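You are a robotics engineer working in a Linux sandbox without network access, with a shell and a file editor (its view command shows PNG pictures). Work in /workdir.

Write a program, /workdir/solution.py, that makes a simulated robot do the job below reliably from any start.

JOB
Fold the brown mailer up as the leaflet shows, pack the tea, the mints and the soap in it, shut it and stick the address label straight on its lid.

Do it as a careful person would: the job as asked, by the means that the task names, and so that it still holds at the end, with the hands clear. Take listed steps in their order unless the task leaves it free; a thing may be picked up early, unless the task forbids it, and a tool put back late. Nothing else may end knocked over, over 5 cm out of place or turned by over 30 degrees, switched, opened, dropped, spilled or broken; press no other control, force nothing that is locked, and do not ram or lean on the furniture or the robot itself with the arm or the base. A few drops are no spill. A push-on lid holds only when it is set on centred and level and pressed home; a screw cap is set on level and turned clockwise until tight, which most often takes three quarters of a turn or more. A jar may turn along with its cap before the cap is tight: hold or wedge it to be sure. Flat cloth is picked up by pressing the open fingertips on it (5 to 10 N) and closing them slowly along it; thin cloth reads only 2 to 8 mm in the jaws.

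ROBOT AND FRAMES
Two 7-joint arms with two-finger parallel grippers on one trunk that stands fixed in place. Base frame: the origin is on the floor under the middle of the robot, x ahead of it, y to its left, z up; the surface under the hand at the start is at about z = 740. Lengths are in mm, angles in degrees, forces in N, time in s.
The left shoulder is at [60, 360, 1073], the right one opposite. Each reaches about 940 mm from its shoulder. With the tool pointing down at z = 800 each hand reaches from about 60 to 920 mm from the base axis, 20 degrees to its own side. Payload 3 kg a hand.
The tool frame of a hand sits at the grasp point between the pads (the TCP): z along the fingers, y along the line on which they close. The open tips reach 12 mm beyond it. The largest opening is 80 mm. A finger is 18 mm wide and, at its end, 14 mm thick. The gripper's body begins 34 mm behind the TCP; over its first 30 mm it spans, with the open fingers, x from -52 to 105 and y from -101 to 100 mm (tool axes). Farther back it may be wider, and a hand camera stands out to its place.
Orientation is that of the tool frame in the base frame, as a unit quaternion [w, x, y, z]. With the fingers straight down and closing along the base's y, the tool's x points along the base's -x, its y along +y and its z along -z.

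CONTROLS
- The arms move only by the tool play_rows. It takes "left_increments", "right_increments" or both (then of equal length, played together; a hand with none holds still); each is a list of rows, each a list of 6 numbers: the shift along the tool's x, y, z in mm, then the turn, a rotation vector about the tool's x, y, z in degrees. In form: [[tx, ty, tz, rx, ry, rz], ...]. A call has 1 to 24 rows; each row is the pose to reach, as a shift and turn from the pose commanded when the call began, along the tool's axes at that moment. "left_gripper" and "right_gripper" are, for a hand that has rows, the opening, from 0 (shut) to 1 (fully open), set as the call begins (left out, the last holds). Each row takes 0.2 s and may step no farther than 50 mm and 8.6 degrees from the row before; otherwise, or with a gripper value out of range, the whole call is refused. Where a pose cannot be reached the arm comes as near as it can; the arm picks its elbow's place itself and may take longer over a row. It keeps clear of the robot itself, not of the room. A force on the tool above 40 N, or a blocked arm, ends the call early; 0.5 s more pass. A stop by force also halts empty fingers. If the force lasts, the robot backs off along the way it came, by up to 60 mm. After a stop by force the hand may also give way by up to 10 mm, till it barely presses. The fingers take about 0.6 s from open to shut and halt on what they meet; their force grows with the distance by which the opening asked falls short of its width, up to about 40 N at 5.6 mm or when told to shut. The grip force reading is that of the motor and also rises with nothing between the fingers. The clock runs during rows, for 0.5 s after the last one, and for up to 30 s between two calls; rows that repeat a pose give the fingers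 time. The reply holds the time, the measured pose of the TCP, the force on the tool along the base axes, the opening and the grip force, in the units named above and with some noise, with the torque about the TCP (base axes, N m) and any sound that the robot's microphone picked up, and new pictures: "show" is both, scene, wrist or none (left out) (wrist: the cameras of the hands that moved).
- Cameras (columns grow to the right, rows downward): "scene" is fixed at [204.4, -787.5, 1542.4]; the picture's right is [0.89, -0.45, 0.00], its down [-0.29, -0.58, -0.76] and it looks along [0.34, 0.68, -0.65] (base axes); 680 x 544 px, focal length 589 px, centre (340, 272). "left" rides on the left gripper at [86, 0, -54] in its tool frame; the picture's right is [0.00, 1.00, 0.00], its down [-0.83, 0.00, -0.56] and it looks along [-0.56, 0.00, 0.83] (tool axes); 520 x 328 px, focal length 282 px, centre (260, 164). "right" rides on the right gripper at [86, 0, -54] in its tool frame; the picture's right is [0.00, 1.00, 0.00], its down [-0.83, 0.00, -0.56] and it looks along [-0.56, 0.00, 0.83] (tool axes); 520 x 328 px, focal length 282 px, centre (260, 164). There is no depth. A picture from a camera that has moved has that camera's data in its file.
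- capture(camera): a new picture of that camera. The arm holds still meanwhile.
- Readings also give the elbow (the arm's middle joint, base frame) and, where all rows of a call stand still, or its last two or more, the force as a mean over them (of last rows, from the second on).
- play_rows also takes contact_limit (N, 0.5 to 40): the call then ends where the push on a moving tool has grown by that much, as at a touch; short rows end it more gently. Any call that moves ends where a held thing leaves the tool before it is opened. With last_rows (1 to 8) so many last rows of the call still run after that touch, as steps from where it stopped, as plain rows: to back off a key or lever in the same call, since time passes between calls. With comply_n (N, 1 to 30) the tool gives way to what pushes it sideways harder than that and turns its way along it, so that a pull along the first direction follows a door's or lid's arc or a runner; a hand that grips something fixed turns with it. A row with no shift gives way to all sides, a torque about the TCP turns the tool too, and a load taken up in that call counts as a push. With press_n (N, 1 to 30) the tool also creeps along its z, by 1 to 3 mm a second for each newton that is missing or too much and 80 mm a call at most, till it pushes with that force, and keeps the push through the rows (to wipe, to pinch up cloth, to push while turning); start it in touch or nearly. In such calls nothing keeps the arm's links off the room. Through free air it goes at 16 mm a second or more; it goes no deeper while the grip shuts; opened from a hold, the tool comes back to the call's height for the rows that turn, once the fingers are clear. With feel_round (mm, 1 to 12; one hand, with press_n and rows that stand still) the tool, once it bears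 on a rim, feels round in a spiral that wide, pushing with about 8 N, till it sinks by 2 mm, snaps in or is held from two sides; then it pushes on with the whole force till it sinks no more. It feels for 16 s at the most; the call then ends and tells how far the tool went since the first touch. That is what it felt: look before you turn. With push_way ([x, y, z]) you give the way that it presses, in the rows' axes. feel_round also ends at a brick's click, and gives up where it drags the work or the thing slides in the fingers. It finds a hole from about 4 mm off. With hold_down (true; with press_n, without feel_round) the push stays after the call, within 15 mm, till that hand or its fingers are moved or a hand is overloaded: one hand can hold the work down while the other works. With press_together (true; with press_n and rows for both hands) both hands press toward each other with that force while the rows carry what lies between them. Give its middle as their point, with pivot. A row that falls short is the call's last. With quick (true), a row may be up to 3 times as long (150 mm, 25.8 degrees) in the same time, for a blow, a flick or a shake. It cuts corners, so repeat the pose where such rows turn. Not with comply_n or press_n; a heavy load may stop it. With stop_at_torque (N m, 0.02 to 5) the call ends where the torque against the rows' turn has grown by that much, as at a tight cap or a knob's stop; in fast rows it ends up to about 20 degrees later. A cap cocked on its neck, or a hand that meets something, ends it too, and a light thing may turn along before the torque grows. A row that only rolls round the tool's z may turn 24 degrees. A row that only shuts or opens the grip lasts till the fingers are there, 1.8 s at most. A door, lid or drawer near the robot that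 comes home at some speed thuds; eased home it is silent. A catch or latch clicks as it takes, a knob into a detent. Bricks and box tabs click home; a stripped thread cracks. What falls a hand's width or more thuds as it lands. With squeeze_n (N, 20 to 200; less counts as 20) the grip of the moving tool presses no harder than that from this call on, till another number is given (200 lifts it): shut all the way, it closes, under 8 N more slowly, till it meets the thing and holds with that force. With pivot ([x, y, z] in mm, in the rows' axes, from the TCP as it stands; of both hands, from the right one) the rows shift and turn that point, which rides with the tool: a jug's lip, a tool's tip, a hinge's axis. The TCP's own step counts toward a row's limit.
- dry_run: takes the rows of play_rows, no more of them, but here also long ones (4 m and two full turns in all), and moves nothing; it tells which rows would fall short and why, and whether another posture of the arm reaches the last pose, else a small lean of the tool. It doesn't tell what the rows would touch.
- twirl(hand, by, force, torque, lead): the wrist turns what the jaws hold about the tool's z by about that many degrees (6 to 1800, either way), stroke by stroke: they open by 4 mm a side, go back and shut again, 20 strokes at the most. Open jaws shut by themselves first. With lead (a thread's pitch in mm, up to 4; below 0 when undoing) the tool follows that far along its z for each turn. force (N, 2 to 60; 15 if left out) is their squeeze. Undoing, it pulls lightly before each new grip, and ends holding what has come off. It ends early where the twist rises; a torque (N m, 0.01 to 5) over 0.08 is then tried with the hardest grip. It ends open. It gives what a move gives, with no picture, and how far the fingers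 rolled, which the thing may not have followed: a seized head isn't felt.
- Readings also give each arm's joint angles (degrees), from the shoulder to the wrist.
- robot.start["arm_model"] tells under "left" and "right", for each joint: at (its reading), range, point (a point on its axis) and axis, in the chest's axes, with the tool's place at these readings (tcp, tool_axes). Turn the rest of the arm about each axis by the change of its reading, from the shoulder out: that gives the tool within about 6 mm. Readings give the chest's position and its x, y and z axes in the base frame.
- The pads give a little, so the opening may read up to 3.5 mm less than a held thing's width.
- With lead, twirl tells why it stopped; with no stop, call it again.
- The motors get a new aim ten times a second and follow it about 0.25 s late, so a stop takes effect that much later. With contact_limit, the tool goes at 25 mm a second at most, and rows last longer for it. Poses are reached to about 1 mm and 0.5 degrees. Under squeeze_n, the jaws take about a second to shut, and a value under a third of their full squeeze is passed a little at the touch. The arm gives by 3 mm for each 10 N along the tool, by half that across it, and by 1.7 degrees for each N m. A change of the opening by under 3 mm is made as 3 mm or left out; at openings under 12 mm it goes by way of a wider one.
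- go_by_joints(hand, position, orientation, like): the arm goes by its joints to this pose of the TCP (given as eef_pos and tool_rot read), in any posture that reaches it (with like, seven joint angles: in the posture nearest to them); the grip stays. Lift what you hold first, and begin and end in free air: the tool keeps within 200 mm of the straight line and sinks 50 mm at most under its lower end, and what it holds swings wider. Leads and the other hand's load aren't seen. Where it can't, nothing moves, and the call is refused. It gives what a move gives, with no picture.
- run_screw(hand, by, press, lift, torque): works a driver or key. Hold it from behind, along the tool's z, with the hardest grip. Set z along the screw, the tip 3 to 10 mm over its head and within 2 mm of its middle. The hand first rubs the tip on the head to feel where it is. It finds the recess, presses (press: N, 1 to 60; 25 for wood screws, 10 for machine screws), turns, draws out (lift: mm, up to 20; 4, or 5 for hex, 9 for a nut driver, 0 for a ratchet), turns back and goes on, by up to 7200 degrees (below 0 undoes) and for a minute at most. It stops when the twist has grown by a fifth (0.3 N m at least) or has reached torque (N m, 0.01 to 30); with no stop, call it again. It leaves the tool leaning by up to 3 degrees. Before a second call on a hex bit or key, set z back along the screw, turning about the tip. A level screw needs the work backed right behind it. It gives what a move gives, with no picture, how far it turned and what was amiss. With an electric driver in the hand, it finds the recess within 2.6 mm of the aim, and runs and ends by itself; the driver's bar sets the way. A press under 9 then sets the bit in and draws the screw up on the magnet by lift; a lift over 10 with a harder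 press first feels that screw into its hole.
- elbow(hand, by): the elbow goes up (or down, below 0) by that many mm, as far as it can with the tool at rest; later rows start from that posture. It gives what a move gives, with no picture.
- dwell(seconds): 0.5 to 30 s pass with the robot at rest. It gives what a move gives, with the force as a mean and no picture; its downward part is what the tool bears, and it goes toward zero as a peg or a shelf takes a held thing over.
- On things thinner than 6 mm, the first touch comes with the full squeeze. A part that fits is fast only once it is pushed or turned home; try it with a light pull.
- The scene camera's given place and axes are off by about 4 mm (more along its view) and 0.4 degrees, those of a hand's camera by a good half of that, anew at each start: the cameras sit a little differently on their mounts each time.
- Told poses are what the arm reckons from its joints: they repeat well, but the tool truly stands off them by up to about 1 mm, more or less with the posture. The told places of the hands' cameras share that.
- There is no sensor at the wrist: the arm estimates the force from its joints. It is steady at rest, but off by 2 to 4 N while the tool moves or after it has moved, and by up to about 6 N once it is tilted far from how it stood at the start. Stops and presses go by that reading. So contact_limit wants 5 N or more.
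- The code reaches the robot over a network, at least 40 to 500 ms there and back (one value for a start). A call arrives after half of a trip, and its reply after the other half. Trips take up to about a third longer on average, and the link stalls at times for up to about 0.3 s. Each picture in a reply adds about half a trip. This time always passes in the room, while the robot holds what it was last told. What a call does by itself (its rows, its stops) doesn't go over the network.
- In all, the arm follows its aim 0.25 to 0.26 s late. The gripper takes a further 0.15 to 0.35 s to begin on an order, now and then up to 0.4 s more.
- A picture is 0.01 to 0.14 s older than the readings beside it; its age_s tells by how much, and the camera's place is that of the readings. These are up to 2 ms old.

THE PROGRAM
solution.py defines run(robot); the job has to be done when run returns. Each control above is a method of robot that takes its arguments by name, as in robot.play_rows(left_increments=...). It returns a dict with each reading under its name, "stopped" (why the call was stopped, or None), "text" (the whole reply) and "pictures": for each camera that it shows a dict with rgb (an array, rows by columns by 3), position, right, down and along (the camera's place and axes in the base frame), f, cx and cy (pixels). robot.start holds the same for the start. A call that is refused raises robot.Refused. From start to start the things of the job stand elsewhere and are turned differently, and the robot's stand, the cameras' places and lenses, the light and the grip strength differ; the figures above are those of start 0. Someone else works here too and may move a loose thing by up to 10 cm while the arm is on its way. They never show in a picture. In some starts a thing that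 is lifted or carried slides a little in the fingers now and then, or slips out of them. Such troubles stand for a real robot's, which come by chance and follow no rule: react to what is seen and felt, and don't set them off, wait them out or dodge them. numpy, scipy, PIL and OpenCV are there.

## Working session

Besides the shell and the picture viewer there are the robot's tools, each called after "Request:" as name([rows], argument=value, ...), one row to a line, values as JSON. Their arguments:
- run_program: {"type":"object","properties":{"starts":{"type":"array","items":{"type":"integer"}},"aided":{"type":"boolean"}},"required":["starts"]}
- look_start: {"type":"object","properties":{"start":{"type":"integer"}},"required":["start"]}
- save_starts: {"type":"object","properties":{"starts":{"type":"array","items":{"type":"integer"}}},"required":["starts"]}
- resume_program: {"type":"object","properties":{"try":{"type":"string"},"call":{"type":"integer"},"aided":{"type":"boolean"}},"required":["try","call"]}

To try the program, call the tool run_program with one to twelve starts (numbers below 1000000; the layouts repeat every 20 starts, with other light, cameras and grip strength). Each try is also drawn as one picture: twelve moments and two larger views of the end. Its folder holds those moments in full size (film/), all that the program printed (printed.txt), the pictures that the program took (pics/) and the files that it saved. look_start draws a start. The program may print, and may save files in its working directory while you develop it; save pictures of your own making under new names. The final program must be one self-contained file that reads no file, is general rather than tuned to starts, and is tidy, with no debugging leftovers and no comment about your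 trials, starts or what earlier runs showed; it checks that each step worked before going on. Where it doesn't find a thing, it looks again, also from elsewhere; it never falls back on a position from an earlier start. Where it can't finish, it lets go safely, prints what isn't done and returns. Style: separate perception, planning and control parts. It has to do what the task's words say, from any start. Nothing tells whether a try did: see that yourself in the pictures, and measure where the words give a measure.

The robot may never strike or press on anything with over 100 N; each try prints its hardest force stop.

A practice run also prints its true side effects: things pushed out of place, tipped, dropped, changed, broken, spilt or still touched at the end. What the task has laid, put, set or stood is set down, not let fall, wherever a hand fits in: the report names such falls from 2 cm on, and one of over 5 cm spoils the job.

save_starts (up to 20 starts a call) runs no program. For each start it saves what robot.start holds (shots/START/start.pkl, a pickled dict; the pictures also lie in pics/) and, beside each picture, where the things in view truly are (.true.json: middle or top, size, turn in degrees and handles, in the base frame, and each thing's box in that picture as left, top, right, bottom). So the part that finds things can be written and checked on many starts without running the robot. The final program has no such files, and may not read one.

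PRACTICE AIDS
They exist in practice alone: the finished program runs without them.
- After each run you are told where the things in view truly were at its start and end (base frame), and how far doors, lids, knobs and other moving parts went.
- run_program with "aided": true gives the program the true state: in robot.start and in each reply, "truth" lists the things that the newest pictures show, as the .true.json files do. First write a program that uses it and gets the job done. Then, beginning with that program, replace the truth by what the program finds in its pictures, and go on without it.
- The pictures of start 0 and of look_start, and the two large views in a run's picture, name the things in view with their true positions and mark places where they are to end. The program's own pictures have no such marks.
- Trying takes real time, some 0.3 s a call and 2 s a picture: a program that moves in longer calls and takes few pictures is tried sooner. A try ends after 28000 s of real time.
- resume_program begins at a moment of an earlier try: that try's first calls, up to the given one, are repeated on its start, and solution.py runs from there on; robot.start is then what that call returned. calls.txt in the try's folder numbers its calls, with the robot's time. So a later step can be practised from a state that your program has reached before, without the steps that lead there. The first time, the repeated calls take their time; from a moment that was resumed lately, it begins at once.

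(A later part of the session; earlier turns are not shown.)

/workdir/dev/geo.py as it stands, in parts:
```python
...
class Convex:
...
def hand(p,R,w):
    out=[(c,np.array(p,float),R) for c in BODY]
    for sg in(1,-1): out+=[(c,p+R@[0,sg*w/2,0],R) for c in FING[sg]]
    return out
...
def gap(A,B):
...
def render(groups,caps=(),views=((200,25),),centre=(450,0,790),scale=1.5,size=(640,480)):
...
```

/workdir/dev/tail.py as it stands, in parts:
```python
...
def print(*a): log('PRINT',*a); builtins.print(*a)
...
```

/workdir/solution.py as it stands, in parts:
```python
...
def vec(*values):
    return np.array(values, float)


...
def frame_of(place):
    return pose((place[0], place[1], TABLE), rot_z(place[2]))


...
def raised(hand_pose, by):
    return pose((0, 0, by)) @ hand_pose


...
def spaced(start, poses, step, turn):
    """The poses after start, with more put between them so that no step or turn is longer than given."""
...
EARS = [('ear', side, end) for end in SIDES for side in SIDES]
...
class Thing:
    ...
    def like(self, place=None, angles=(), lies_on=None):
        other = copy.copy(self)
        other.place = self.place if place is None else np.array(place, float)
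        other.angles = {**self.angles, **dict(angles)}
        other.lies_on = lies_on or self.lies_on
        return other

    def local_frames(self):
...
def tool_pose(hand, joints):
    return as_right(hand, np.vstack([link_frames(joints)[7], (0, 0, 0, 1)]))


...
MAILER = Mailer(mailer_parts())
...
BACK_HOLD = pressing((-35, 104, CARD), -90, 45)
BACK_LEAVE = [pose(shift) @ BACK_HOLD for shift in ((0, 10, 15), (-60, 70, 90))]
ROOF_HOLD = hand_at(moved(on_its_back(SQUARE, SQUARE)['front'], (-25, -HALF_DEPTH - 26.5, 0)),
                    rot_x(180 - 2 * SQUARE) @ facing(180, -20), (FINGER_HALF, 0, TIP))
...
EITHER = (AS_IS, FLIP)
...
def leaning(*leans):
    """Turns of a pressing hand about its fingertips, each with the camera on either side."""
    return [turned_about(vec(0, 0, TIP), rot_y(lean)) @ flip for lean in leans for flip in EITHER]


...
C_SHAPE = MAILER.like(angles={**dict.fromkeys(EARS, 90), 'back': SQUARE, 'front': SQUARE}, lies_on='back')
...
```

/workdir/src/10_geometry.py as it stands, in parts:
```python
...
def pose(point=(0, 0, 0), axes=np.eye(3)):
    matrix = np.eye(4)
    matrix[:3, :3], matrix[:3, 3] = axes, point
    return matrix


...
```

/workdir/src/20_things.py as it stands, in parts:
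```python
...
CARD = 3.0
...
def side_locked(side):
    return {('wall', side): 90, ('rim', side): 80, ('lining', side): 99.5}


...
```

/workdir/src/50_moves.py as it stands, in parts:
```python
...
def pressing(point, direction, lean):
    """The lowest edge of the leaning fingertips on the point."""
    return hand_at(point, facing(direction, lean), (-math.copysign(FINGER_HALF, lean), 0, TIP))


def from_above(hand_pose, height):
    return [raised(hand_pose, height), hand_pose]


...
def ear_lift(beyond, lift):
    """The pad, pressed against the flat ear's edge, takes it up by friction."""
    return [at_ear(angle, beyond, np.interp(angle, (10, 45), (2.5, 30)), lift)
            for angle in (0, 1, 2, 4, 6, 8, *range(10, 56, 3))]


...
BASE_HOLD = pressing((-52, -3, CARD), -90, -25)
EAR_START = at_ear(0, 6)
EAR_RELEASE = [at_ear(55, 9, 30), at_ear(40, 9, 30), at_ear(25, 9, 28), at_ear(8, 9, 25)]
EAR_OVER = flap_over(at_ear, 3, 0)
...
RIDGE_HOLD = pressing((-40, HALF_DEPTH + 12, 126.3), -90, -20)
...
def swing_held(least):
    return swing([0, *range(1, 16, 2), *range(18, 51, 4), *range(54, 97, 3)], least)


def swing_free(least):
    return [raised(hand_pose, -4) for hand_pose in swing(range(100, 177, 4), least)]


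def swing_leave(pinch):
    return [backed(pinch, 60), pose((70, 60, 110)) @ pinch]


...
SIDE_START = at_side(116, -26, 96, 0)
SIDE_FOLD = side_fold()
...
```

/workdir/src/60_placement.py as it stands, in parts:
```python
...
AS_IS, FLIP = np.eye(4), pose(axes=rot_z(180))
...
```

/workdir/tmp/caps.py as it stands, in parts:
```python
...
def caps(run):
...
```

```bash
cd /workdir; ./lg 064 200 | head -90; cat tmp/caps.py; ls runs/064*; sed -n '1,400p' runs/064*/moves.txt | awk '$1>=148 && $1<=215' | cut -c1-150
```

```text
--- 064_start9
  #18 survey [ 423.   -83.8 -100. ] base err [-1.  -0.8  0.5] yaw -0.0 
== fold_ear #18 t=32 real=30
  plan ('ear', -1, -1) ['right', 'left'] [ 423.   -83.8 -100. ]
  #42 look [423.9 -84.  -99.9] base err [-0.1 -1.   0.5] yaw 0.1 lfe=91/?
== fold_ear #42 t=87 real=103
  plan ('ear', 1, 1) ['left', 'right'] [423.9 -84.  -99.9]
  #64 look [423.4 -84.  -99.8] base err [-0.6 -1.  -0.5] yaw 0.2 rbe=92/88.6
== fold_ear #64 t=134 real=167
  plan ('ear', -1, 1) ['left', 'right'] [423.4 -84.  -99.8]
   #77 play_rows stopped in row 10 (left hand): the force on the tool passed its limit at 40 N (the readings are from after the stop); the commanded pose is now the me
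PRINT fold the ears: stopped in row 10 (left hand): the force on the tool passed its limit at 40 N (the readings are from after the stop); the commanded pose is now the measured one
  #89 look [ 423.4  -86.4 -100.2] base err [-0.6 -1.4 -0.5] yaw -0.2 lbe=1/?
== fold_ear #89 t=180 real=222
  plan ('ear', -1, 1) ['left', 'right'] [ 423.4  -86.4 -100.2]
  #114 look [ 423.2  -87.8 -100.5] base err [ 0.2 -1.8 -0.5] yaw -0.5 lbe=91/?
== fold_ear #114 t=231 real=290
  slide #114 left merit 23 [ 423.2  -87.8 -100.5] -> [440. -80. -70.]
  #126 look [439.6 -81.5 -70. ] base err [-0.4 -1.5 -0.5] yaw 0.0 rbe=94/88.4 lfe=91/? lbe=92/?
  plan ('ear', 1, -1) ['left', 'right'] [439.6 -81.5 -70. ]
  #148 look [439.8 -81.4 -70.1] base err [-0.2 -1.4 -0.5] yaw -0.1 rfe=91/89.0 rbe=94/88.4
== raise_walls #148 t=305 real=399
  slide #148 right merit 24 [439.8 -81.4 -70.1] -> [360.  -0. -90.]
  #160 look [359.8  -0.6 -89.9] base err [-0.2 -0.6 -0.5] yaw 0.1 rfe=92/? rbe=92/? lfe=90/? lbe=92/?
  plan -1 ['right', 'left', 'right', 'left'] [359.8  -0.6 -89.9]
  #177 square [366.4  -1.9 -89.5] back err [-2.  -0.4 -0.2] yaw 0.5 fw=84/86.3 bw=85/87.7
   #190 play_rows stopped in row 3 (left hand): the held thing left the tool; the commanded pose is now the measured one
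   #194 play_rows stopped in row 2 (left hand): the held thing left the tool; the commanded pose is now the measured one
   #197 play_rows heard: click, click
  #205 look [363.4  -4.2 -89.2] back err [-0.1 -1.3  0. ] yaw 0.8 
== lock_second_side #205 t=440 real=617
  plan 1 ['left', 'right'] [363.4  -4.2 -89.2]
  #236 look [362.   -2.2 -90.3] back err [ 0.5 -0.5  0. ] yaw -0.3 rfe=92/87.8 row=-0/-0.3 rwt=14/34.5 riw=21/-0.4
== lock_second_side #236 t=511 real=729
  plan 1 ['left', 'right'] [362.   -2.2 -90.3]
  #267 look [359.9  -2.  -91. ] back err [ 0.4 -1.1  0. ] yaw -0.0 row=-1/-0.9 rwt=15/35.0 riw=21/-0.3
== lock_second_side #267 t=578 real=838
  plan 1 ['left', 'right'] [359.9  -2.  -91. ]
  #296 look [359.5  -2.5 -91.2] back err [ 0.  -1.8  0. ] yaw -0.2 row=15/15.6 rwt=11/32.1 riw=22/0.2
== lock_second_side #296 t=646 real=944
  plan 1 ['left', 'right'] [359.5  -2.5 -91.2]
  #325 look [358.6  -2.2 -91.4] back err [ 0.1 -1.7  0. ] yaw 0.6 rfe=92/86.8 row=21/20.2 rwt=7/29.2 riw=21/-0.2
== lock_second_side #325 t=714 real=1058
  plan 1 ['left', 'right'] [358.6  -2.2 -91.4]
  #354 look [ 344.9    9.4 -100. ] back err [-0.6 -1.3  0. ] yaw 0.0 row=26/42.3 rwt=91/44.5 riw=1/27.3
== lock_second_side #354 t=778 real=1158
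  slide #354 left merit 21 [ 344.9    9.4 -100. ] -> [360.  40. -90.]
  #366 look [360.6  39.  -89.4] back err [ 0.1 -2.3  0. ] yaw 0.6 rwt=91/44.5 riw=1/27.3 lwt=80/87.2 liw=100/92.2
  plan 1 ['left', 'right'] [360.6  39.  -89.4]
  #395 look [347.2  51.9 -98.2] back err [ 0.1 -2.8  0. ] yaw 0.8 row=28/? rwt=94/44.9 riw=-19/27.2 lwt=80/87.2 liw=100/92.2
== lock_second_side #395 t=869 real=1289
  plan 1 ['left', 'right'] [347.2  51.9 -98.2]
  #426 look [ 334.8   67.3 -107.9] back err [-0.7 -2.6  0. ] yaw 0.1 row=33/? rwt=107/44.9 riw=-38/27.2 lwt=80/87.2 liw=100/92.2
== lock_second_side #426 t=939 real=1393
  slide #426 left merit 23 [ 334.8   67.3 -107.9] -> [360.  40. -90.]
  #438 look [360.7  40.9 -89.7] back err [ 0.2 -1.7  0. ] yaw 0.3 rwt=107/44.9 riw=-38/27.2 lwt=80/88.1 liw=100/91.3
  plan 1 ['left', 'right'] [360.7  40.9 -89.7]
  #469 look [346.9  54.2 -98.6] back err [-0.3 -2.   0. ] yaw 0.4 row=22/? rwt=111/44.9 riw=-32/27.2 lwt=80/88.0 liw=100/91.3
== lock_second_side #469 t=1032 real=1555
  plan 1 ['left', 'right'] [346.9  54.2 -98.6]
   #486 play_rows stopped in row 1 (left hand): the force on the tool passed its limit at 40 N (the readings are from after the stop); the commanded pose is now the mea
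PRINT lock the side walls: stopped in row 1 (left hand): the force on the tool passed its limit at 40 N (the readings are from after the stop); the commanded pose is now the measured one
  #498 look [ 329.1   84.3 -113.8] back err [-0.6 -2.5  0. ] yaw 0.2 row=38/? rwt=78/? riw=-10/27.2 lwt=80/88.0 liw=100/91.3
== lock_second_side #498 t=1088 real=1648
  slide #498 left merit 22 [ 329.1   84.3 -113.8] -> [360.  40. -90.]
  #510 look [361.2  40.5 -89.6] back err [ 0.7 -2.1  0. ] yaw 0.4 rwt=78/44.9 riw=-10/27.2 lwt=80/88.0 liw=100/91.4
  plan 1 ['left', 'right'] [361.2  40.5 -89.6]
  #541 look [348.1  53.1 -98.4] back err [-0.1 -2.9  0. ] yaw 0.6 row=26/? rwt=101/44.9 riw=-26/27.2 lwt=80/88.0 liw=100/91.4
PRINT not done: lock the side walls
PRINT not done: fold the wings
PRINT not done: set the box upright
PRINT not done: pack the tea, mints, soap
PRINT not done: shut the lid
PRINT not done: stick the label on
END #541 t=1185 real=1799
    brown mailer [409.0, 47.0, 803.0] -99.0 90 [742.0, 864.0]
    inside -99.0
    address label [539.0, -387.0, 815.0] -125.0 0 [814.0, 816.0]
    tea [649.0, 225.0, 750.0] 138.0 0 [740.0, 761.0]
    mints [349.0, 289.0, 749.0] -126.0 0 [740.0, 758.0]
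    soap [568.0, 356.0, 750.0] -34.0 0 [740.0, 761.0]
import sys,glob,pickle,time; sys.path+=['/workdir','/workdir/tmp']
from solution import *
np.set_printoptions(precision=1,suppress=True,linewidth=200)
def caps(run):
    d=glob.glob(f'/workdir/runs/{run}*')[0]; f=open(d+'/caps.pkl','rb'); out=[]
    F=[p for p in sorted(glob.glob(d+'/pics/*.png'),key=lambda f:int(f.split('/')[-1].split('_')[0])) if not p.split('/')[-1].startswith('000')]
    while True:
        try: out.append(list(pickle.load(f)))
        except EOFError: break
    F=F[-len(out):]
    for o,p in zip(out,F):
        assert p.endswith(o[1]+'.png'),(p,o[:2])
        o[2]['rgb']=cv2.imread(p)[...,::-1].copy(); o[3]={t['name'].replace('brown mailer ',''):t for t in o[3] or []}
    return out
def tplace(t): return vec(*t['centre'][:2],t['yaw'])
def overlay(view,rgb,things,scale=2):
    im=cv2.resize(rgb[...,::-1],None,fx=scale,fy=scale,interpolation=cv2.INTER_CUBIC)
    for th in things:
        for n,F in th.frames().items():
            p=th.parts[n]
            for z in {p.high}|({p.low} if p.high-p.low>5 else set()):
                q=(view.project(moved(F,lifted(p.outline,z)))+.5)*scale-.5
                cv2.polylines(im,[np.round(q.clip(-5000,5000)*16).astype(np.int32)],True,(0,0,255),1,cv2.LINE_AA,4)
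    return im
calls.txt
caps.pkl
film
film.png
log.txt
moves.txt
pics
printed.txt
solution.py
states.pkl
149 go_b r rows=0 p=[354.6, -115.4, 885.6] F=[-1.8, -0.3, -0.6] w=80.0 g=0.2 oF=[0.6, -1.3, -0.3] q=[-20, 7, 63, 143, -18, 58, -88]
150 go_b r rows=0 p=[307.6, -23.5, 900.8] F=[-0.4, -0.9, -1.8] w=80.0 g=0.0 oF=[1.2, -0.4, -0.8] q=[-42, 62, 93, 146, -71, 68, -99]
152 play r rows=7 p=[308.2, -23.5, 790.9] F=[-1.3, 0.5, -0.8] w=50.1 g=0.1 oF=[0.7, -1.6, 0.2] q=[-32, 64, 73, 144, -87, 59, -93]
153 play r rows=4 p=[308.3, -23.5, 791.1] F=[-1.3, 0.5, -0.9] w=2.9 g=19.1 oF=[0.6, -1.5, 0.2] q=[-32, 64, 73, 144, -87, 59, -93]
154 play r rows=13 p=[255.8, 99.4, 791.3] F=[-0.8, -1.3, -1.3] w=2.9 g=18.6 oF=[1.0, 0.0, -0.1] q=[-9, 69, 72, 129, -84, 64, -64]
155 play r rows=4 p=[255.8, 99.5, 791.3] F=[-0.7, -0.9, -1.2] w=50.4 g=0.0 oF=[1.0, 0.0, -0.2] q=[-9, 69, 72, 129, -84, 64, -64]
156 play r rows=5 p=[255.6, 98.4, 901.8] F=[-1.6, -0.1, -3.6] w=50.4 g=0.0 oF=[0.4, -0.6, -1.3] q=[-16, 64, 87, 132, -72, 71, -68]
157 go_b r rows=0 p=[499.8, -105.3, 949.3] F=[-2.3, 1.4, -2.1] w=50.4 g=0.1 oF=[1.2, -0.2, -1.7] q=[-6, 12, 47, 128, -49, 64, -88]
158 go_b r rows=0 p=[487.8, -382.1, 1128.5] F=[-0.9, 1.3, -1.1] w=50.4 g=0.1 oF=[0.3, -0.6, -0.7] q=[-2, -23, 0, 134, 0, 69, -93]
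161 go_b r rows=0 p=[465.9, -35.5, 867.8] F=[-0.1, -2.2, -1.0] w=50.4 g=0.1 oF=[0.5, -1.5, 0.1] q=[27, 34, 5, 102, 19, 85, 22]
163 play r rows=5 p=[466.0, -35.6, 763.5] F=[-1.2, -2.1, -1.4] w=80.0 g=0.1 oF=[0.4, -1.6, -0.2] q=[27, 46, 5, 98, 19, 77, 20]
164 play r rows=5 p=[466.1, -35.7, 758.0] F=[-2.5, -3.3, 2.2] w=80.0 g=0.2 oF=[0.4, -1.8, -0.2] q=[27, 47, 5, 98, 19, 76, 20]
165 play r rows=6 p=[466.2, -35.6, 757.7] F=[-8.7, -8.0, 22.4] w=80.0 g=0.1 oF=[0.4, -1.7, -0.2] q=[27, 47, 5, 97, 19, 77, 20]
166 go_b l rows=0 p=[343.5, 276.0, 836.7] F=[0.0, -1.0, 0.9] w=80.0 g=0.0 oF=[-8.4, -7.8, 22.3] q=[-33, 15, 54, 148, -27, 65, 0]
167 go_b l rows=0 p=[254.5, 99.0, 941.5] F=[1.2, -0.9, -0.2] w=80.0 g=0.0 oF=[-8.6, -7.3, 23.0] q=[-69, 54, 114, 163, -56, 62, 94]
168 play l rows=8 p=[254.9, 98.6, 791.0] F=[-0.1, -1.4, 0.0] w=49.9 g=0.2 oF=[-8.4, -6.6, 21.9] q=[-11, 16, 48, 162, -61, 14, 97]
169 play l rows=4 p=[255.4, 99.9, 791.3] F=[0.0, -1.6, 0.1] w=2.9 g=30.5 oF=[-8.1, -7.6, 22.1] q=[-11, 16, 48, 162, -61, 14, 97]
170 play l rows=24 p=[396.2, 100.7, 914.0] F=[-4.2, 4.8, 4.1] w=2.9 g=31.0 oF=[-3.7, -5.0, 21.8] q=[-72, 20, 105, 153, -49, 34, 75]
171 play l rows=9 p=[450.4, 99.8, 905.6] F=[-1.2, 5.8, 7.8] w=2.9 g=31.1 oF=[-3.3, -5.4, 22.3] q=[-52, 14, 82, 146, -43, 28, 66]
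172 play r rows=10 p=[537.1, -95.8, 839.7] F=[-0.3, -1.2, -1.6] w=80.0 g=0.1 oF=[-0.8, 0.9, 6.9] q=[21, 43, 2, 90, 15, 90, 17]
173 go_b r rows=0 p=[487.8, -382.8, 1129.1] F=[-0.3, 0.3, -0.6] w=80.0 g=0.1 oF=[0.2, -1.1, 6.2] q=[-1, -23, -2, 134, 0, 69, -93]
174 play l rows=20 p=[467.8, 98.7, 822.0] F=[-2.5, 0.8, 13.1] w=2.9 g=31.3 oF=[-0.1, 0.0, -0.4] q=[-19, 68, 53, 90, -13, 101, 44]
177 play l rows=3 p=[468.0, 98.8, 817.6] F=[-1.7, 1.2, 16.1] w=2.9 g=31.0 oF=[-0.4, 0.4, -0.2] q=[-18, 68, 53, 90, -13, 102, 44]
178 go_b r rows=0 p=[442.4, -21.3, 971.7] F=[0.7, 0.5, -0.8] w=80.0 g=0.1 oF=[-1.4, 0.4, 15.1] q=[41, -3, 0, 143, 29, 26, -74]
179 play r rows=4 p=[448.1, -22.4, 888.7] F=[-0.9, 1.6, -1.3] w=35.9 g=0.1 oF=[-1.8, 0.7, 14.8] q=[40, 9, 3, 142, 44, 17, -89]
180 play r rows=5 p=[448.7, -22.1, 882.8] F=[-1.1, -1.0, 2.2] w=35.9 g=0.1 oF=[-1.7, 0.1, 12.2] q=[44, 10, -1, 141, 46, 17, -92]
181 play l rows=4 p=[467.8, 98.9, 816.4] F=[-1.1, -0.9, 4.2] w=23.8 g=0.0 oF=[-1.1, 0.0, 2.1] q=[-19, 68, 53, 90, -13, 101, 44]
182 play r rows=6 p=[450.9, -22.3, 881.4] F=[-1.3, -1.5, 23.6] w=35.8 g=0.1 oF=[-1.1, -1.0, 4.1] q=[44, 11, -1, 141, 47, 18, -92]
183 play l rows=6 p=[527.4, 169.4, 923.4] F=[0.5, -1.4, 3.3] w=23.8 g=0.2 oF=[-0.8, -2.7, 23.3] q=[-23, 60, 54, 81, -11, 117, 40]
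184 go_b l rows=0 p=[489.0, 231.1, 937.6] F=[0.2, -1.2, 0.4] w=23.8 g=0.0 oF=[-1.1, -2.0, 23.7] q=[-60, 51, 81, 120, -30, 86, 46]
185 go_b l rows=0 p=[394.9, 248.4, 938.0] F=[0.7, -0.5, 0.0] w=23.8 g=0.0 oF=[-1.3, -2.2, 23.9] q=[-98, 48, 111, 159, -55, 59, 58]
186 play l rows=3 p=[398.8, 246.6, 848.0] F=[0.9, -1.2, 0.4] w=44.9 g=0.0 oF=[-1.4, 0.4, 23.1] q=[-82, 37, 87, 158, -66, 41, 64]
187 play l rows=24 p=[550.3, 140.3, 807.5] F=[0.5, -0.6, 3.5] w=44.9 g=0.1 oF=[-1.6, 0.1, 24.3] q=[-15, 81, 56, 63, -23, 118, 41]
188 play l rows=17 p=[476.8, 81.9, 807.8] F=[2.6, -1.9, 3.4] w=45.2 g=1.0 oF=[-2.1, 0.2, 23.3] q=[-19, 77, 59, 84, -20, 104, 49]
189 play l rows=2 p=[476.5, 85.0, 807.4] F=[2.2, -3.4, 4.3] w=45.2 g=1.2 oF=[-2.1, 0.2, 24.2] q=[-20, 77, 59, 84, -20, 104, 49]
190 play l rows=4 p=[476.6, 87.6, 807.7] F=[0.0, 0.5, 2.4] w=32.5 g=3.9 oF=[-2.1, -0.3, 24.1] q=[-20, 77, 59, 84, -20, 104, 49]
191 play l rows=4 p=[477.1, 87.7, 807.4] F=[-1.6, 1.6, 5.0] w=32.4 g=4.0 oF=[-0.9, 0.3, 23.6] q=[-20, 77, 59, 84, -19, 104, 49]
192 play l rows=2 p=[476.6, 91.2, 807.0] F=[-1.6, -5.2, 3.7] w=31.7 g=1.4 oF=[-1.3, 0.8, 23.7] q=[-18, 76, 58, 83, -21, 107, 47]
193 play l rows=4 p=[476.5, 92.4, 807.2] F=[-0.6, -1.8, 3.1] w=23.7 g=2.6 oF=[-1.5, 0.1, 23.9] q=[-18, 76, 58, 83, -21, 107, 47]
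194 play l rows=2 p=[476.0, 93.0, 807.3] F=[-0.3, -2.4, 2.9] w=23.1 g=1.6 oF=[-1.8, 0.5, 24.0] q=[-17, 76, 58, 82, -22, 108, 46]
195 play l rows=1 p=[475.8, 94.3, 807.4] F=[-1.5, -5.9, 5.1] w=23.4 g=1.8 oF=[-1.6, 0.6, 23.9] q=[-18, 76, 58, 82, -22, 108, 45]
196 play l rows=4 p=[476.8, 95.6, 807.2] F=[-0.1, -3.7, 4.8] w=16.9 g=31.6 oF=[-1.6, 0.5, 23.7] q=[-18, 76, 58, 83, -21, 108, 46]
197 play l rows=24 p=[476.5, 99.4, 807.2] F=[-1.4, -3.3, 3.8] w=11.2 g=30.9 oF=[-1.9, 1.3, 23.4] q=[-16, 76, 57, 82, -22, 110, 44]
198 play l rows=4 p=[476.3, 99.8, 807.2] F=[-1.7, -1.0, 3.4] w=30.2 g=0.2 oF=[-0.6, 1.1, 22.7] q=[-16, 76, 58, 81, -23, 111, 43]
199 play l rows=8 p=[557.4, 88.7, 904.1] F=[-1.0, -1.1, 3.5] w=30.2 g=0.0 oF=[-0.4, 1.7, 22.0] q=[-1, 77, 55, 47, -19, 132, 39]
200 play r rows=2 p=[448.7, -22.4, 959.8] F=[-1.7, -0.1, -2.4] w=35.9 g=0.0 oF=[-0.7, -1.1, 2.3] q=[44, -1, -4, 142, 30, 26, -77]
201 go_b r rows=0 p=[488.0, -382.8, 1128.4] F=[0.1, 0.1, -0.6] w=35.9 g=0.1 oF=[-0.9, -1.2, 3.4] q=[-2, -23, -1, 134, -1, 69, -93]
202 go_b l rows=0 p=[567.8, 172.3, 1018.9] F=[-0.4, -1.4, 1.2] w=30.2 g=0.0 oF=[-0.9, 0.1, -0.1] q=[-2, 26, 27, 91, -9, 100, -27]
203 go_b l rows=0 p=[487.2, 382.2, 1128.4] F=[1.7, -0.1, 0.1] w=30.2 g=0.0 oF=[-1.4, 0.1, -0.8] q=[-2, -23, -1, 134, 0, 69, -93]
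206 go_b l rows=0 p=[517.7, 225.1, 1047.2] F=[-1.2, -0.6, -0.2] w=30.2 g=0.1 oF=[-0.6, 0.2, -0.7] q=[34, -14, -14, 139, -16, 49, -12]
207 go_b l rows=0 p=[440.6, 36.8, 970.9] F=[2.6, -1.1, 0.1] w=30.2 g=0.1 oF=[-0.1, 0.0, -1.0] q=[68, -5, -27, 144, -33, 29, 69]
209 play l rows=4 p=[440.1, 37.5, 886.4] F=[0.9, -2.1, -0.9] w=80.0 g=0.0 oF=[-0.6, 0.2, -1.6] q=[66, 8, -27, 145, -37, 15, 76]
210 play l rows=5 p=[440.2, 37.1, 880.8] F=[0.3, -0.7, 1.4] w=80.0 g=0.2 oF=[-0.5, -0.1, -1.4] q=[66, 9, -27, 145, -38, 14, 77]
211 play l rows=6 p=[441.6, 37.0, 879.6] F=[1.6, 5.0, 21.0] w=80.0 g=0.2 oF=[-0.6, -0.3, -1.4] q=[66, 10, -27, 145, -38, 14, 77]
212 go_b r rows=0 p=[389.7, -380.4, 925.0] F=[0.1, -2.0, -0.6] w=35.9 g=0.1 oF=[1.0, 5.1, 21.8] q=[-23, -1, 31, 144, -22, 76, -52]
213 go_b r rows=0 p=[293.7, -348.0, 851.8] F=[-1.0, -1.6, -2.9] w=35.9 g=0.0 oF=[1.7, 4.8, 20.9] q=[-50, 20, 70, 154, -42, 82, -14]
214 go_b r rows=0 p=[402.2, -252.5, 938.3] F=[-0.7, 1.0, -0.5] w=35.9 g=0.1 oF=[0.9, 5.9, 24.1] q=[-97, 51, 109, 157, -57, 61, 58]
215 play r rows=3 p=[402.2, -251.9, 848.3] F=[-1.1, 0.9, -0.7] w=44.9 g=0.2 oF=[0.8, 4.4, 21.8] q=[-83, 42, 86, 157, -70, 46, 64]
```

```bash
cd /workdir; cat > tmp/e1.py <<'E'
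from caps import *
C=caps('064')
for n,cam,p,T in C:
    if 140<n<240:
        print(n,cam,{''.join(w[0] for w in k.split()):v.get('now') for k,v in T.items() if 'now' in v})
E
cd tmp; python e1.py; cd ..; sed -n 1,200p dev/geo.py | head -120
```

```text
147 left {'riw': 0.0, 'rwt': -0.0, 'rfe': 89.0, 'row': 0.0, 'rbe': 88.4}
148 right {'riw': 0.0, 'rwt': -0.0, 'rfe': 89.0, 'row': 0.0, 'rbe': 88.4}
151 left {'lfe': 88.8, 'fw': 0.0, 'low': 0.0, 'lwt': -0.0, 'liw': -0.0, 'lbe': 88.6, 'rfe': 89.0, 'bw': -0.0, 'row': 0.0, 'rbe': 88.4}
159 left {'riw': 0.0, 'liw': -0.0}
160 right {'riw': 0.0, 'liw': -0.0}
162 left {'rbe': 88.3, 'bw': -0.0, 'l': 0.0, 'lbe': 88.5, 'rlw': 0.1, 'row': 0.0, 'rwt': -0.0, 'llw': 0.0, 'tf': 0.0, 'rfe': 88.8}
175 left {'lfe': 90.5, 'lbe': 88.5, 'low': 0.5, 'lwt': -0.0, 'fw': 83.2, 'liw': -0.0, 'llw': 0.0, 'bw': 85.7, 'l': 0.2, 'rfe': 88.8}
176 right {'lfe': 90.4, 'lbe': 88.5, 'low': 0.5, 'lwt': -0.0, 'fw': 83.3, 'liw': -0.0, 'llw': 0.0, 'bw': 85.5, 'l': 0.2, 'rfe': 88.8}
204 left {'riw': 0.0, 'rwt': -0.0, 'rfe': 88.8, 'lfe': 89.6, 'row': 0.9, 'low': 89.7, 'lwt': 79.6, 'liw': 99.7}
205 right {'riw': 0.0, 'rwt': -0.0, 'rfe': 88.8, 'lfe': 89.6, 'row': 0.9, 'low': 89.7, 'lwt': 79.6, 'liw': 99.7}
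208 right {'fw': 89.5, 'lfe': 89.6, 'liw': 99.7, 'low': 89.7, 'lwt': 79.6, 'rfe': 88.8, 'lbe': 89.6, 'bw': 89.3, 'row': 0.9, 'rbe': 74.5}
235 left {'riw': -0.4, 'rwt': 34.5, 'rfe': 87.8, 'lfe': 89.6, 'row': -0.3, 'low': 89.7, 'lwt': 79.6, 'liw': 99.7}
236 right {'riw': -0.4, 'rwt': 34.5, 'rfe': 87.8, 'lfe': 89.6, 'row': -0.3, 'low': 89.7, 'lwt': 79.6, 'liw': 99.7}
239 right {'fw': 90.5, 'lfe': 89.6, 'liw': 99.7, 'low': 89.7, 'lwt': 79.6, 'rfe': 87.8, 'lbe': 89.6, 'bw': 90.0, 'row': -0.3, 'rbe': 78.6}
import numpy as np, math, cv2
from scipy.spatial import ConvexHull
from scipy.spatial.transform import Rotation as Rot
from kin import *
def _R(ax,d): return Rot.from_rotvec(np.array(ax,float)*d,degrees=True).as_matrix()
def boxv(x,y,z): return np.array([[a,b,c] for a in x for b in y for c in z],float)
class Convex:
    def __init__(s,name,v,sp=6):
        s.name=name; s.v=np.array(v,float); H=ConvexHull(s.v); s.eq=np.unique(H.equations.round(5),axis=0); s.tri=H.simplices; s.n=H.equations[:,:3]
        pts=[]
        for t in s.tri:
            a,b,c=s.v[t]; n=max(1,int(np.ceil(max(np.linalg.norm(b-a),np.linalg.norm(c-a),np.linalg.norm(c-b))/sp)))
            pts+=[a+(b-a)*i/n+(c-a)*j/n for i in range(n+1) for j in range(n+1-i)]
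        pts=np.array(pts); _,i=np.unique((pts/(sp*0.6)).round(),axis=0,return_index=True); s.pts=np.vstack([s.v,pts[i]])
    def sdf(s,P): return (P@s.eq[:,:3].T+s.eq[:,3]).max(1)
cyl=lambda r,z0,z1,n=12:[[r*math.cos(2*math.pi*i/n),r*math.sin(2*math.pi*i/n),z] for i in range(n) for z in(z0,z1)]
BODY=[Convex('body',np.vstack([boxv((-17,17),(-92,92),(-34,)),boxv((-21,21),(-102,102),(-44,)),boxv((-24,24),(-100,100),(-100,)),boxv((-32,32),(-30,30),(-100,))]),8),
      Convex('lamp',boxv((-52,-20),(-18,18),(-44,-82))),
      Convex('cam',boxv((-12,12),(-13,13),(-12,12))@_R((0,1,0),-34).T+(90,0,-63)),
      Convex('bracket',np.vstack([boxv((25,),(-5,5),(-98,-88)),boxv((82,),(-5,5),(-77,-67))])),
      Convex('link7',cyl(46,-100,-165),12),
      Convex('cable',boxv((-8,8),(-104,104),(-100,-122)),10)]
def _fing(sg): return [Convex('tip',boxv((-8.8,8.8),(0,sg*14.2),(-5,12.2)),2.5),
     Convex('shank',np.vstack([boxv((-8.8,8.8),(sg*8,sg*14.5),(-5,)),boxv((-10.5,10.5),(sg*12,sg*26),(-22,-34))]),4)]
FING={1:_fing(1),-1:_fing(-1)}
def hand(p,R,w):
    out=[(c,np.array(p,float),R) for c in BODY]
    for sg in(1,-1): out+=[(c,p+R@[0,sg*w/2,0],R) for c in FING[sg]]
    return out
def capsules(h,r):
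    F=frames('right',r); mir=np.array([1,1 if h=='right' else -1,1]); P=lambda i,*v:(F[i-1]@[*v,1])[:3]*mir
    return [('l1',P(1,0,0,-333),P(1,0,0,-50),62),('l2',P(2,0,0,-60),P(2,0,0,60),62),('l3',P(3,0,0,-220),P(3,0,0,-70),62),('l4',P(4,0,0,-60),P(4,0,0,60),62),
      ('l5a',P(5,0,0,-310),P(5,0,0,-210),60),('l5b',P(5,0,80,-200),P(5,0,85,-40),30),('l5c',P(5,0,75,0),P(5,0,76,0),52),('l6',P(6,0,0,-70),P(6,0,0,10),52),('l7',P(7,0,0,-45),P(7,0,0,60),46),('l7b',P(7,35,35,82),P(7,45,45,82),26)]
def segd(a,b,c,d):
    t=np.linspace(0,1,12)[:,None]; return ptseg(a+(b-a)*t,c,d).min()
def ptseg(P,c,d):
    u=d-c; t=np.clip((P-c)@u/max(u@u,1e-9),0,1); return np.linalg.norm(P-c-t[:,None]*u,axis=1)
def world(part): c,p,R=part; return c.pts@R.T+p
def gap(A,B):
    best=(1e9,'','')
    for a in A:
        Pa=None
        for b in B:
            ca=a[0].v.mean(0); cb=b[0].v.mean(0)
            lb=np.linalg.norm(a[2]@ca+a[1]-b[2]@cb-b[1])-np.linalg.norm(a[0].v-ca,axis=1).max()-np.linalg.norm(b[0].v-cb,axis=1).max()
            if lb>best[0]: continue
            if Pa is None: Pa=world(a)
            d=min(b[0].sdf((Pa-b[1])@b[2]).min(),a[0].sdf((world(b)-a[1])@a[2]).min())
            if d<best[0]: best=(d,a[0].name,b[0].name)
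    return (round(float(best[0]),1),)+best[1:]
def armgap(rl,rr,wl=80,wr=80):
    CL,CR=capsules('left',rl),capsules('right',rr); FL,FR=frames('left',rl)[7],frames('right',rr)[7]
    HL,HR=hand(FL[:3,3],FL[:3,:3],wl),hand(FR[:3,3],FR[:3,:3],wr)
    o=[gap(HL,HR)]
    o+=[(segd(a[1],a[2],b[1],b[2])-a[3]-b[3],a[0],b[0]) for a in CL[2:] for b in CR[2:]]
    for H,C,f in((HL,CR,1),(HR,CL,-1)):
        for x in H:
            P=world(x)
            o+=[(ptseg(P,c[1],c[2]).min()-c[3],)+(x[0].name,c[0])[::f] for c in C[4:]]
    m=min(o); return (round(float(m[0]),1),)+m[1:]
def lowest(H,skip=('tip',)): return min((round(float((c.v@R.T+p)[:,2].min()-740),1),c.name) for c,p,R in H if c.name not in skip)
# ---- blank
def prism(name,poly): return Convex(name,[[x,y,z] for x,y in poly for z in(-1.5,1.5)],4)
def rectp(x0,x1,y0,y1): return [(x0,y0),(x1,y0),(x1,y1),(x0,y1)]
PAN={'base':(None,None,None,rectp(-103,103,-61.5,61.5)),
 'fw':('base',(0,-61.5),(-1,0),rectp(-101,101,-126.7,-61.5)),'bw':('base',(0,61.5),(1,0),rectp(-101,101,61.5,126.6)),
 'lid':('bw',(0,126.6),(1,0),rectp(-93,93,126.6,246)),'tf':('lid',(0,246.1),(1,0),[(-87.3,246),(87.3,246),(87.3,285),(82,298),(68,304),(-68,304),(-82,298),(-87.3,285)])}
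for k,sg in(('r',1),('l',-1)):
    m=lambda P,sy=1:[(sg*x,sy*y) for x,y in P]; ax=(0,-sg)
    ear=[(101,65),(154,65),(157.5,68.5),(157.5,109),(133,123),(101,125)]
    PAN[k+'fe']=('fw',(sg*99.9,0),ax,m(ear,-1)); PAN[k+'be']=('bw',(sg*99.9,0),ax,m(ear))
    PAN[k+'ow']=('base',(sg*103.2,0),ax,m(rectp(103.2,168.3,-63,63))); PAN[k+'wt']=(k+'ow',(sg*168.3,0),ax,m(rectp(168.3,175,-59.3,59.3)))
    PAN[k+'iw']=(k+'wt',(sg*175,0),ax,m([(175,-59),(238.3,-56.3),(238.3,56.3),(175,59)]))
    PAN[k+'lw']=('lid',(sg*92,0),ax,m([(93,129.5),(100,129.5),(112,135),(125,146),(137,161),(148,179),(148,220),(93,239)]))
PC={k:prism(k,v[3]) for k,v in PAN.items()}
def blank(c,yaw,ang,skip=()):
    T={'base':(np.array([c[0],c[1],741.5]),_R((0,0,1),yaw))}
    for k,(par,piv,ax,_) in PAN.items():
        if par is None: continue
        p,R=T[par]; Q=_R((*ax,0),ang.get(k,0)); v=np.array([*piv,0.]); T[k]=(p+R@(v-Q@v),R@Q)
    return [(PC[k],*T[k]) for k in PAN if k not in skip]
def render(groups,caps=(),views=((200,25),),centre=(450,0,790),scale=1.5,size=(640,480)):
    ims=[]
    for az,el in views:
        d=-np.array([math.cos(math.radians(el))*math.cos(math.radians(az)),math.cos(math.radians(el))*math.sin(math.radians(az)),math.sin(math.radians(el))])
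        rt=np.array([-math.sin(math.radians(az)),math.cos(math.radians(az)),0]); dn=np.cross(d,rt); M=np.array([rt,dn,d])
        im=np.full((size[1],size[0],3),235,np.uint8); zb=np.full(size[::-1],1e9)
        def tri(v,col):
            q=(v-centre)@M.T; u=q[:,:2]*scale+np.array(size)/2
            x0,y0=np.maximum(np.floor(u.min(0)).astype(int),0); x1,y1=np.minimum(np.ceil(u.max(0)).astype(int)+1,size)
            if x0>=x1 or y0>=y1: return
            A=np.column_stack([u,np.ones(3)])
            if abs(np.linalg.det(A))<1e-6: return
            X,Y=np.meshgrid(np.arange(x0,x1),np.arange(y0,y1)); B=np.stack([X,Y,X*0+1],-1)@np.linalg.inv(A)
            z=B@q[:,2]; m=(B.min(-1)>=-1e-6)&(z<zb[y0:y1,x0:x1]); zb[y0:y1,x0:x1][m]=z[m]; im[y0:y1,x0:x1][m]=col
        L=-d+0.5*rt-0.8*dn; L/=np.linalg.norm(L)
        for parts,col in groups:
            for c,p,R in parts:
                for t,n in zip(c.tri,c.n):
                    if (R@n)@d<0: tri(c.v[t]@R.T+p,np.array(col)*(0.6+0.4*((R@n)@L)))
        for (nm,a,b,r),col in caps:
            sp=np.array([[math.cos(e)*math.cos(t),math.cos(e)*math.sin(t),math.sin(e)] for e in np.linspace(-1.3,1.3,5) for t in np.linspace(0,6.28,9)[:-1]])*r
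            v=np.vstack([a+sp,b+sp]); H=ConvexHull(v)
            for t,n in zip(H.simplices,H.equations[:,:3]):
                if n@d<0: tri(v[t],np.array(col)*(0.6+0.4*(n@L)))
        e=(np.abs(np.diff(zb,axis=0,prepend=zb[:1]))>6)|(np.abs(np.diff(zb,axis=1,prepend=zb[:,:1]))>6); im[e]=im[e]//3
        ims.append(im)
    return np.hstack(ims)
```

```bash
cd /workdir; sed -n '1,400p' runs/064*/moves.txt | awk '$1>=215 && $1<=236' | cut -c1-150; grep -n "" runs/064*/calls.txt | sed -n 158,180p | cut -c1-140; cat mont
```

```text
215 play r rows=3 p=[402.2, -251.9, 848.3] F=[-1.1, 0.9, -0.7] w=44.9 g=0.2 oF=[0.8, 4.4, 21.8] q=[-83, 42, 86, 157, -70, 46, 64]
216 play r rows=24 p=[551.6, -142.3, 807.6] F=[-1.1, -4.1, 0.0] w=44.9 g=0.0 oF=[1.8, 3.5, 20.8] q=[-15, 81, 57, 63, -24, 119, 41]
217 play r rows=17 p=[477.8, -85.9, 808.1] F=[3.8, -4.2, 0.1] w=45.0 g=0.6 oF=[1.4, 1.9, 21.0] q=[-20, 79, 61, 83, -22, 106, 50]
218 play r rows=2 p=[477.5, -89.2, 807.7] F=[3.5, -3.1, -2.1] w=44.9 g=0.0 oF=[1.0, 2.1, 21.2] q=[-21, 78, 61, 84, -22, 106, 50]
219 play r rows=4 p=[476.9, -90.4, 808.7] F=[0.8, -3.8, 2.5] w=32.9 g=0.1 oF=[1.7, 1.8, 21.1] q=[-21, 78, 61, 84, -22, 106, 50]
220 play r rows=2 p=[475.7, -95.4, 808.0] F=[0.8, -3.3, 1.0] w=32.9 g=0.6 oF=[1.5, 1.3, 20.7] q=[-19, 78, 60, 83, -24, 109, 47]
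221 play r rows=4 p=[475.9, -95.6, 808.3] F=[2.2, -3.8, 4.4] w=23.1 g=0.6 oF=[1.4, 1.7, 21.2] q=[-19, 78, 60, 83, -24, 109, 47]
222 play r rows=2 p=[475.5, -98.8, 807.7] F=[2.3, -2.0, 2.7] w=23.0 g=0.2 oF=[1.7, 1.9, 21.1] q=[-18, 78, 60, 82, -25, 110, 46]
223 play r rows=4 p=[476.6, -99.5, 809.1] F=[1.8, -7.5, 6.5] w=3.4 g=30.7 oF=[1.7, 1.8, 21.2] q=[-19, 78, 60, 82, -24, 110, 46]
224 play r rows=23 p=[477.1, -102.9, 809.0] F=[5.6, -5.8, 6.3] w=3.2 g=31.2 oF=[1.5, 2.0, 21.3] q=[-18, 78, 60, 81, -26, 112, 44]
225 play r rows=24 p=[477.6, -102.9, 808.9] F=[2.6, -6.9, 5.0] w=3.0 g=31.3 oF=[1.2, 0.9, 20.7] q=[-19, 78, 60, 82, -25, 111, 45]
226 play r rows=1 p=[477.5, -102.8, 808.9] F=[5.8, -6.1, 4.4] w=3.2 g=30.7 oF=[1.1, 2.3, 21.3] q=[-18, 78, 60, 81, -26, 112, 44]
227 play r rows=24 p=[477.6, -103.0, 808.8] F=[8.2, -4.8, 4.4] w=3.0 g=31.5 oF=[0.8, 2.0, 21.3] q=[-19, 78, 60, 82, -25, 111, 45]
228 play r rows=1 p=[477.6, -103.0, 808.9] F=[8.0, -5.4, 2.6] w=3.2 g=30.7 oF=[1.1, 1.6, 20.9] q=[-18, 78, 60, 81, -26, 112, 44]
229 play r rows=4 p=[477.5, -103.5, 808.9] F=[0.3, -1.6, -1.6] w=30.0 g=0.1 oF=[1.1, 1.4, 20.9] q=[-18, 78, 60, 82, -25, 111, 44]
230 play r rows=8 p=[555.5, -88.3, 903.9] F=[-0.8, -1.9, -2.2] w=30.0 g=0.1 oF=[1.2, 1.3, 20.9] q=[-1, 78, 57, 47, -21, 133, 39]
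231 play l rows=2 p=[440.1, 37.1, 960.1] F=[-0.6, -1.1, -0.3] w=80.0 g=0.0 oF=[-0.5, -1.7, -2.2] q=[65, -3, -24, 144, -33, 27, 70]
232 go_b l rows=0 p=[488.3, 382.8, 1128.8] F=[1.3, -1.4, 0.7] w=80.0 g=0.0 oF=[-0.5, -1.2, -1.3] q=[-2, -23, -1, 134, -1, 69, -93]
233 go_b r rows=0 p=[565.6, -168.3, 1018.2] F=[-0.6, -0.6, -1.0] w=30.0 g=0.0 oF=[0.9, -1.8, 0.1] q=[-2, 27, 28, 90, -10, 101, -27]
234 go_b r rows=0 p=[488.1, -382.8, 1129.0] F=[-1.2, 2.0, -1.3] w=30.0 g=0.1 oF=[-0.5, -2.1, -0.5] q=[-2, -23, 0, 134, 0, 69, -93]
158:158 343.8 s go_by_joints
159:159 343.9 s capture
160:160 344.1 s capture
161:161 349.3 s go_by_joints
162:162 349.4 s capture
163:163 351.3 s play_rows
164:164 352.9 s play_rows
165:165 354.7 s play_rows
166:166 357.7 s go_by_joints
167:167 360.7 s go_by_joints
168:168 363.4 s play_rows
169:169 365.4 s play_rows
170:170 370.8 s play_rows
171:171 373.2 s play_rows
172:172 375.9 s play_rows
173:173 379.2 s go_by_joints
174:174 383.9 s play_rows
175:175 384.0 s capture
176:176 384.2 s capture
177:177 386.5 s play_rows
178:178 388.6 s go_by_joints
179:179 390.0 s play_rows
180:180 391.6 s play_rows
#!/usr/bin/env python
import cv2,glob,numpy as np,sys
# mont RUN PATTERN COLS SCALE [LAST] [rot] [x0,y0,x1,y1]
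a=sys.argv; F=sorted(glob.glob(f'/workdir/runs/{a[1]}*/pics/*{a[2]}.png'),key=lambda f:int(f.split('/')[-1].split('_')[0])); n=int(a[3]); s=float(a[4])
if len(a)>5: F=eval('F['+a[5]+']') if ':' in a[5] else [F[int(i)] for i in a[5].split(',')]
I=[]
for f in F:
    i=cv2.imread(f)
    if len(a)>7: x0,y0,x1,y1=map(int,a[7].split(',')); i=i[y0:y1,x0:x1]
    if len(a)>6: i=np.ascontiguousarray(np.rot90(i,int(a[6])))
    i=cv2.resize(i,None,fx=s,fy=s,interpolation=cv2.INTER_CUBIC); cv2.putText(i,f.split('/')[-1][:-4],(3,14),0,.45,(0,255,255)); I.append(i)
H=max(i.shape[0] for i in I); W=max(i.shape[1] for i in I); I=[np.pad(i,((0,H-i.shape[0]),(0,W-i.shape[1]),(0,0))) for i in I]
I+=[I[0]*0]*(-len(I)%n); cv2.imwrite('/workdir/tmp/a.png',np.vstack([np.hstack(I[k:k+n]) for k in range(0,len(I),n)]))
```

```bash
cd /workdir; cat > tmp/gp.py <<'E'
import sys; sys.path+=['/workdir','/workdir/dev','/workdir/tmp']
from solution import *
import geo
np.set_printoptions(precision=1,suppress=True,linewidth=200)
_P={k:geo.Convex(str(k),[[x,y,z] for x,y in p.outline for z in(0,3)],3) for k,p in MAILER.parts.items()}
def mparts(m,skip=(),only=None):
    F=m.local_frames(); return [(_P[k],F[k][:3,3],F[k][:3,:3]) for k in F if k not in skip and (only is None or k in only)]
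def hparts(T,w): return geo.hand(T[:3,3],T[:3,:3],w)
def g(T,w,m,skip=(),only=None): return geo.gap(hparts(T,w),mparts(m,skip,only))
def show(groups,views=((200,25),(290,25)),centre=(0,60,50),scale=1.6,f='/workdir/tmp/a.png'):
    cols=[(90,140,190),(230,230,230),(200,170,170),(120,200,120)]
    cv2.imwrite(f,geo.render(list(zip(groups,cols)),views=views,centre=centre,scale=scale))
E
cat > tmp/e2.py <<'E'
from gp import *
T=tool_pose('right',vec(27,47,5,97,19,77,20)); F=frame_of((359.8,-.6,-89.9)); L=np.linalg.inv(F)@T; print(L)
m=MAILER.like(angles=dict.fromkeys(EARS,88))
print('run',g(L,80,m,only=EARS))
for t in leaning(0,-22):
    print([g(raised(BACK_HOLD,h)@t,80,m,only=EARS) for h in(0,20)],[g(p@t,80,m.like(angles={'back':80,'front':16},lies_on='back'),skip=('back','lid','tuck')) for p in spaced(BACK_HOLD,BACK_LEAVE,20,9)[:5]])
for t in EITHER: print('roof',[g(raised(ROOF_HOLD,h)@t,36,C_SHAPE,only=EARS) for h in(0,20)])
E
cd tmp; python e2.py
```

```text
[[  0.   -1.   -0.   28.6]
 [ -0.7  -0.   -0.7 107.7]
 [  0.7   0.   -0.7  23.3]
 [  0.    0.    0.    1. ]]
run (4.9, 'shank', "('ear', 1, 1)")
[(-1.5, 'shank', "('ear', -1, 1)"), (2.2, 'shank', "('ear', -1, 1)")] [(4.8, 'shank', "('ear', -1, 1)"), (0.3, 'tip', "('ear', -1, 1)"), (7.8, 'tip', "('ear', -1, 1)"), (22.0, 'cam', "('ear', -1, -1)"), (20.2, 'cam', "('ear', -1, -1)")]
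[(-1.5, 'shank', "('ear', -1, 1)"), (2.2, 'shank', "('ear', -1, 1)")] [(4.7, 'shank', "('ear', -1, 1)"), (0.3, 'tip', "('ear', -1, 1)"), (7.8, 'tip', "('ear', -1, 1)"), (22.2, 'tip', "('ear', -1, 1)"), (35.9, 'lamp', "('ear', -1, -1)")]
[(-4.1, 'body', "('ear', -1, 1)"), (0.8, 'shank', "('ear', -1, 1)")] [(-2.1, 'cam', 'front'), (0.4, 'tip', "('ear', -1, 1)"), (4.5, 'tip', "('ear', -1, 1)"), (15.3, 'tip', "('ear', -1, 1)"), (11.3, 'cam', "('ear', -1, -1)")]
[(-4.1, 'body', "('ear', -1, 1)"), (0.8, 'shank', "('ear', -1, 1)")] [(1.1, 'shank', "('ear', -1, 1)"), (0.4, 'tip', "('ear', -1, 1)"), (4.5, 'tip', "('ear', -1, 1)"), (15.3, 'tip', "('ear', -1, 1)"), (17.2, 'lamp', "('ear', -1, -1)")]
roof [(27.6, 'cam', "('ear', -1, -1)"), (46.6, 'cam', "('ear', -1, -1)")]
roof [(31.5, 'lamp', "('ear', -1, -1)"), (50.2, 'lamp', "('ear', -1, -1)")]
```

```bash
cd /workdir; cat > tmp/e3.py <<'E'
from gp import *
E88=dict.fromkeys(EARS,88)
m=MAILER.like(angles=E88)
def worst(path,w,m,turns=(AS_IS,),skip=(),only=None,step=10):
    path=path[:1]+spaced(path[0],path[1:],step,6)
    return [min((*g(p@t,w,m,skip,only),i) for i,p in enumerate(path)) for t in turns]
print('base hold',worst(from_above(BASE_HOLD,60),80,m,EITHER,only=EARS))
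oth=[e for e in EARS if e!=('ear',1,1)]
print('ear work',worst(from_above(EAR_START,60)+ear_lift(-3,0)+EAR_RELEASE+EAR_OVER+[raised(EAR_OVER[-1],100)],80,m,EITHER,only=oth))
for x,w in((-35,50),(-25,50),(-25,60),(-35,40)):
    B=pressing((x,104,CARD),-90,45)
    print('back hold',x,w,worst(from_above(B,60),w,m,leaning(0,-22),only=EARS))
    print('  up',worst([B,pose((0,10,15))@B,pose((0,45,50))@B,pose((-60,80,100))@B],w,m.like(angles={'back':80,'front':16},lies_on='back'),leaning(0,-22),skip=('back','lid','tuck')))
held=swing_held((0,0)); 
print('swinger',worst([raised(held[0],100),held[0]],50,m,only=[e for e in EARS if e!=('ear',1,-1)]))
print('leave',worst([swing_free((0,0))[-1]]+swing_leave(swing_free((0,0))[-1]),24,C_SHAPE))
L1=C_SHAPE.like(angles={**side_locked(-1),'back':90,'front':90})
print('ridge',worst(from_above(RIDGE_HOLD,60),80,L1,EITHER,skip=('front',)))
print('side',worst(from_above(SIDE_START,60)+SIDE_FOLD,45,L1,skip=[(k,1) for k in('wall','rim','lining')]))
E
cd tmp; time python e3.py
```

```text
base hold [(17.1, 'body', "('ear', -1, -1)", 6), (16.8, 'body', "('ear', -1, -1)", 6)]
ear work [(14.4, 'body', "('ear', -1, 1)", 61), (14.4, 'body', "('ear', -1, 1)", 61)]
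back hold -35 50 [(5.0, 'body', "('ear', -1, 1)", 7), (5.0, 'body', "('ear', -1, 1)", 7), (-4.1, 'body', "('ear', -1, 1)", 7), (-4.1, 'body', "('ear', -1, 1)", 7)]
  up [(5.0, 'body', "('ear', -1, 1)", 0), (5.0, 'body', "('ear', -1, 1)", 0), (-11.0, 'cam', 'base', 0), (-4.1, 'body', "('ear', -1, 1)", 0)]
back hold -25 50 [(5.0, 'body', "('ear', -1, 1)", 7), (5.0, 'body', "('ear', -1, 1)", 7), (-4.1, 'body', "('ear', -1, 1)", 7), (-4.1, 'body', "('ear', -1, 1)", 7)]
  up [(5.0, 'body', "('ear', -1, 1)", 0), (5.0, 'body', "('ear', -1, 1)", 0), (-11.0, 'cam', 'base', 0), (-4.1, 'body', "('ear', -1, 1)", 0)]
back hold -25 60 [(5.0, 'body', "('ear', -1, 1)", 7), (5.0, 'body', "('ear', -1, 1)", 7), (-4.1, 'body', "('ear', -1, 1)", 7), (-4.1, 'body', "('ear', -1, 1)", 7)]
  up [(5.0, 'body', "('ear', -1, 1)", 0), (5.0, 'body', "('ear', -1, 1)", 0), (-11.0, 'cam', 'base', 0), (-4.1, 'body', "('ear', -1, 1)", 0)]
back hold -35 40 [(5.0, 'body', "('ear', -1, 1)", 7), (5.0, 'body', "('ear', -1, 1)", 7), (-4.1, 'body', "('ear', -1, 1)", 7), (-4.1, 'body', "('ear', -1, 1)", 7)]
  up [(5.0, 'body', "('ear', -1, 1)", 0), (5.0, 'body', "('ear', -1, 1)", 0), (-11.0, 'cam', 'base', 0), (-4.1, 'body', "('ear', -1, 1)", 0)]
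swinger [(96.2, 'cable', "('ear', -1, -1)", 10)]
leave [(8.0, 'body', "('ear', 1, -1)", 0)]
ridge [(4.2, 'tip', "('ear', -1, -1)", 6), (4.2, 'tip', "('ear', -1, -1)", 6)]
side [(4.8, 'tip', "('ear', 1, -1)", 58)]
real	0m8.528s
user	0m8.298s
sys	0m0.340s
```

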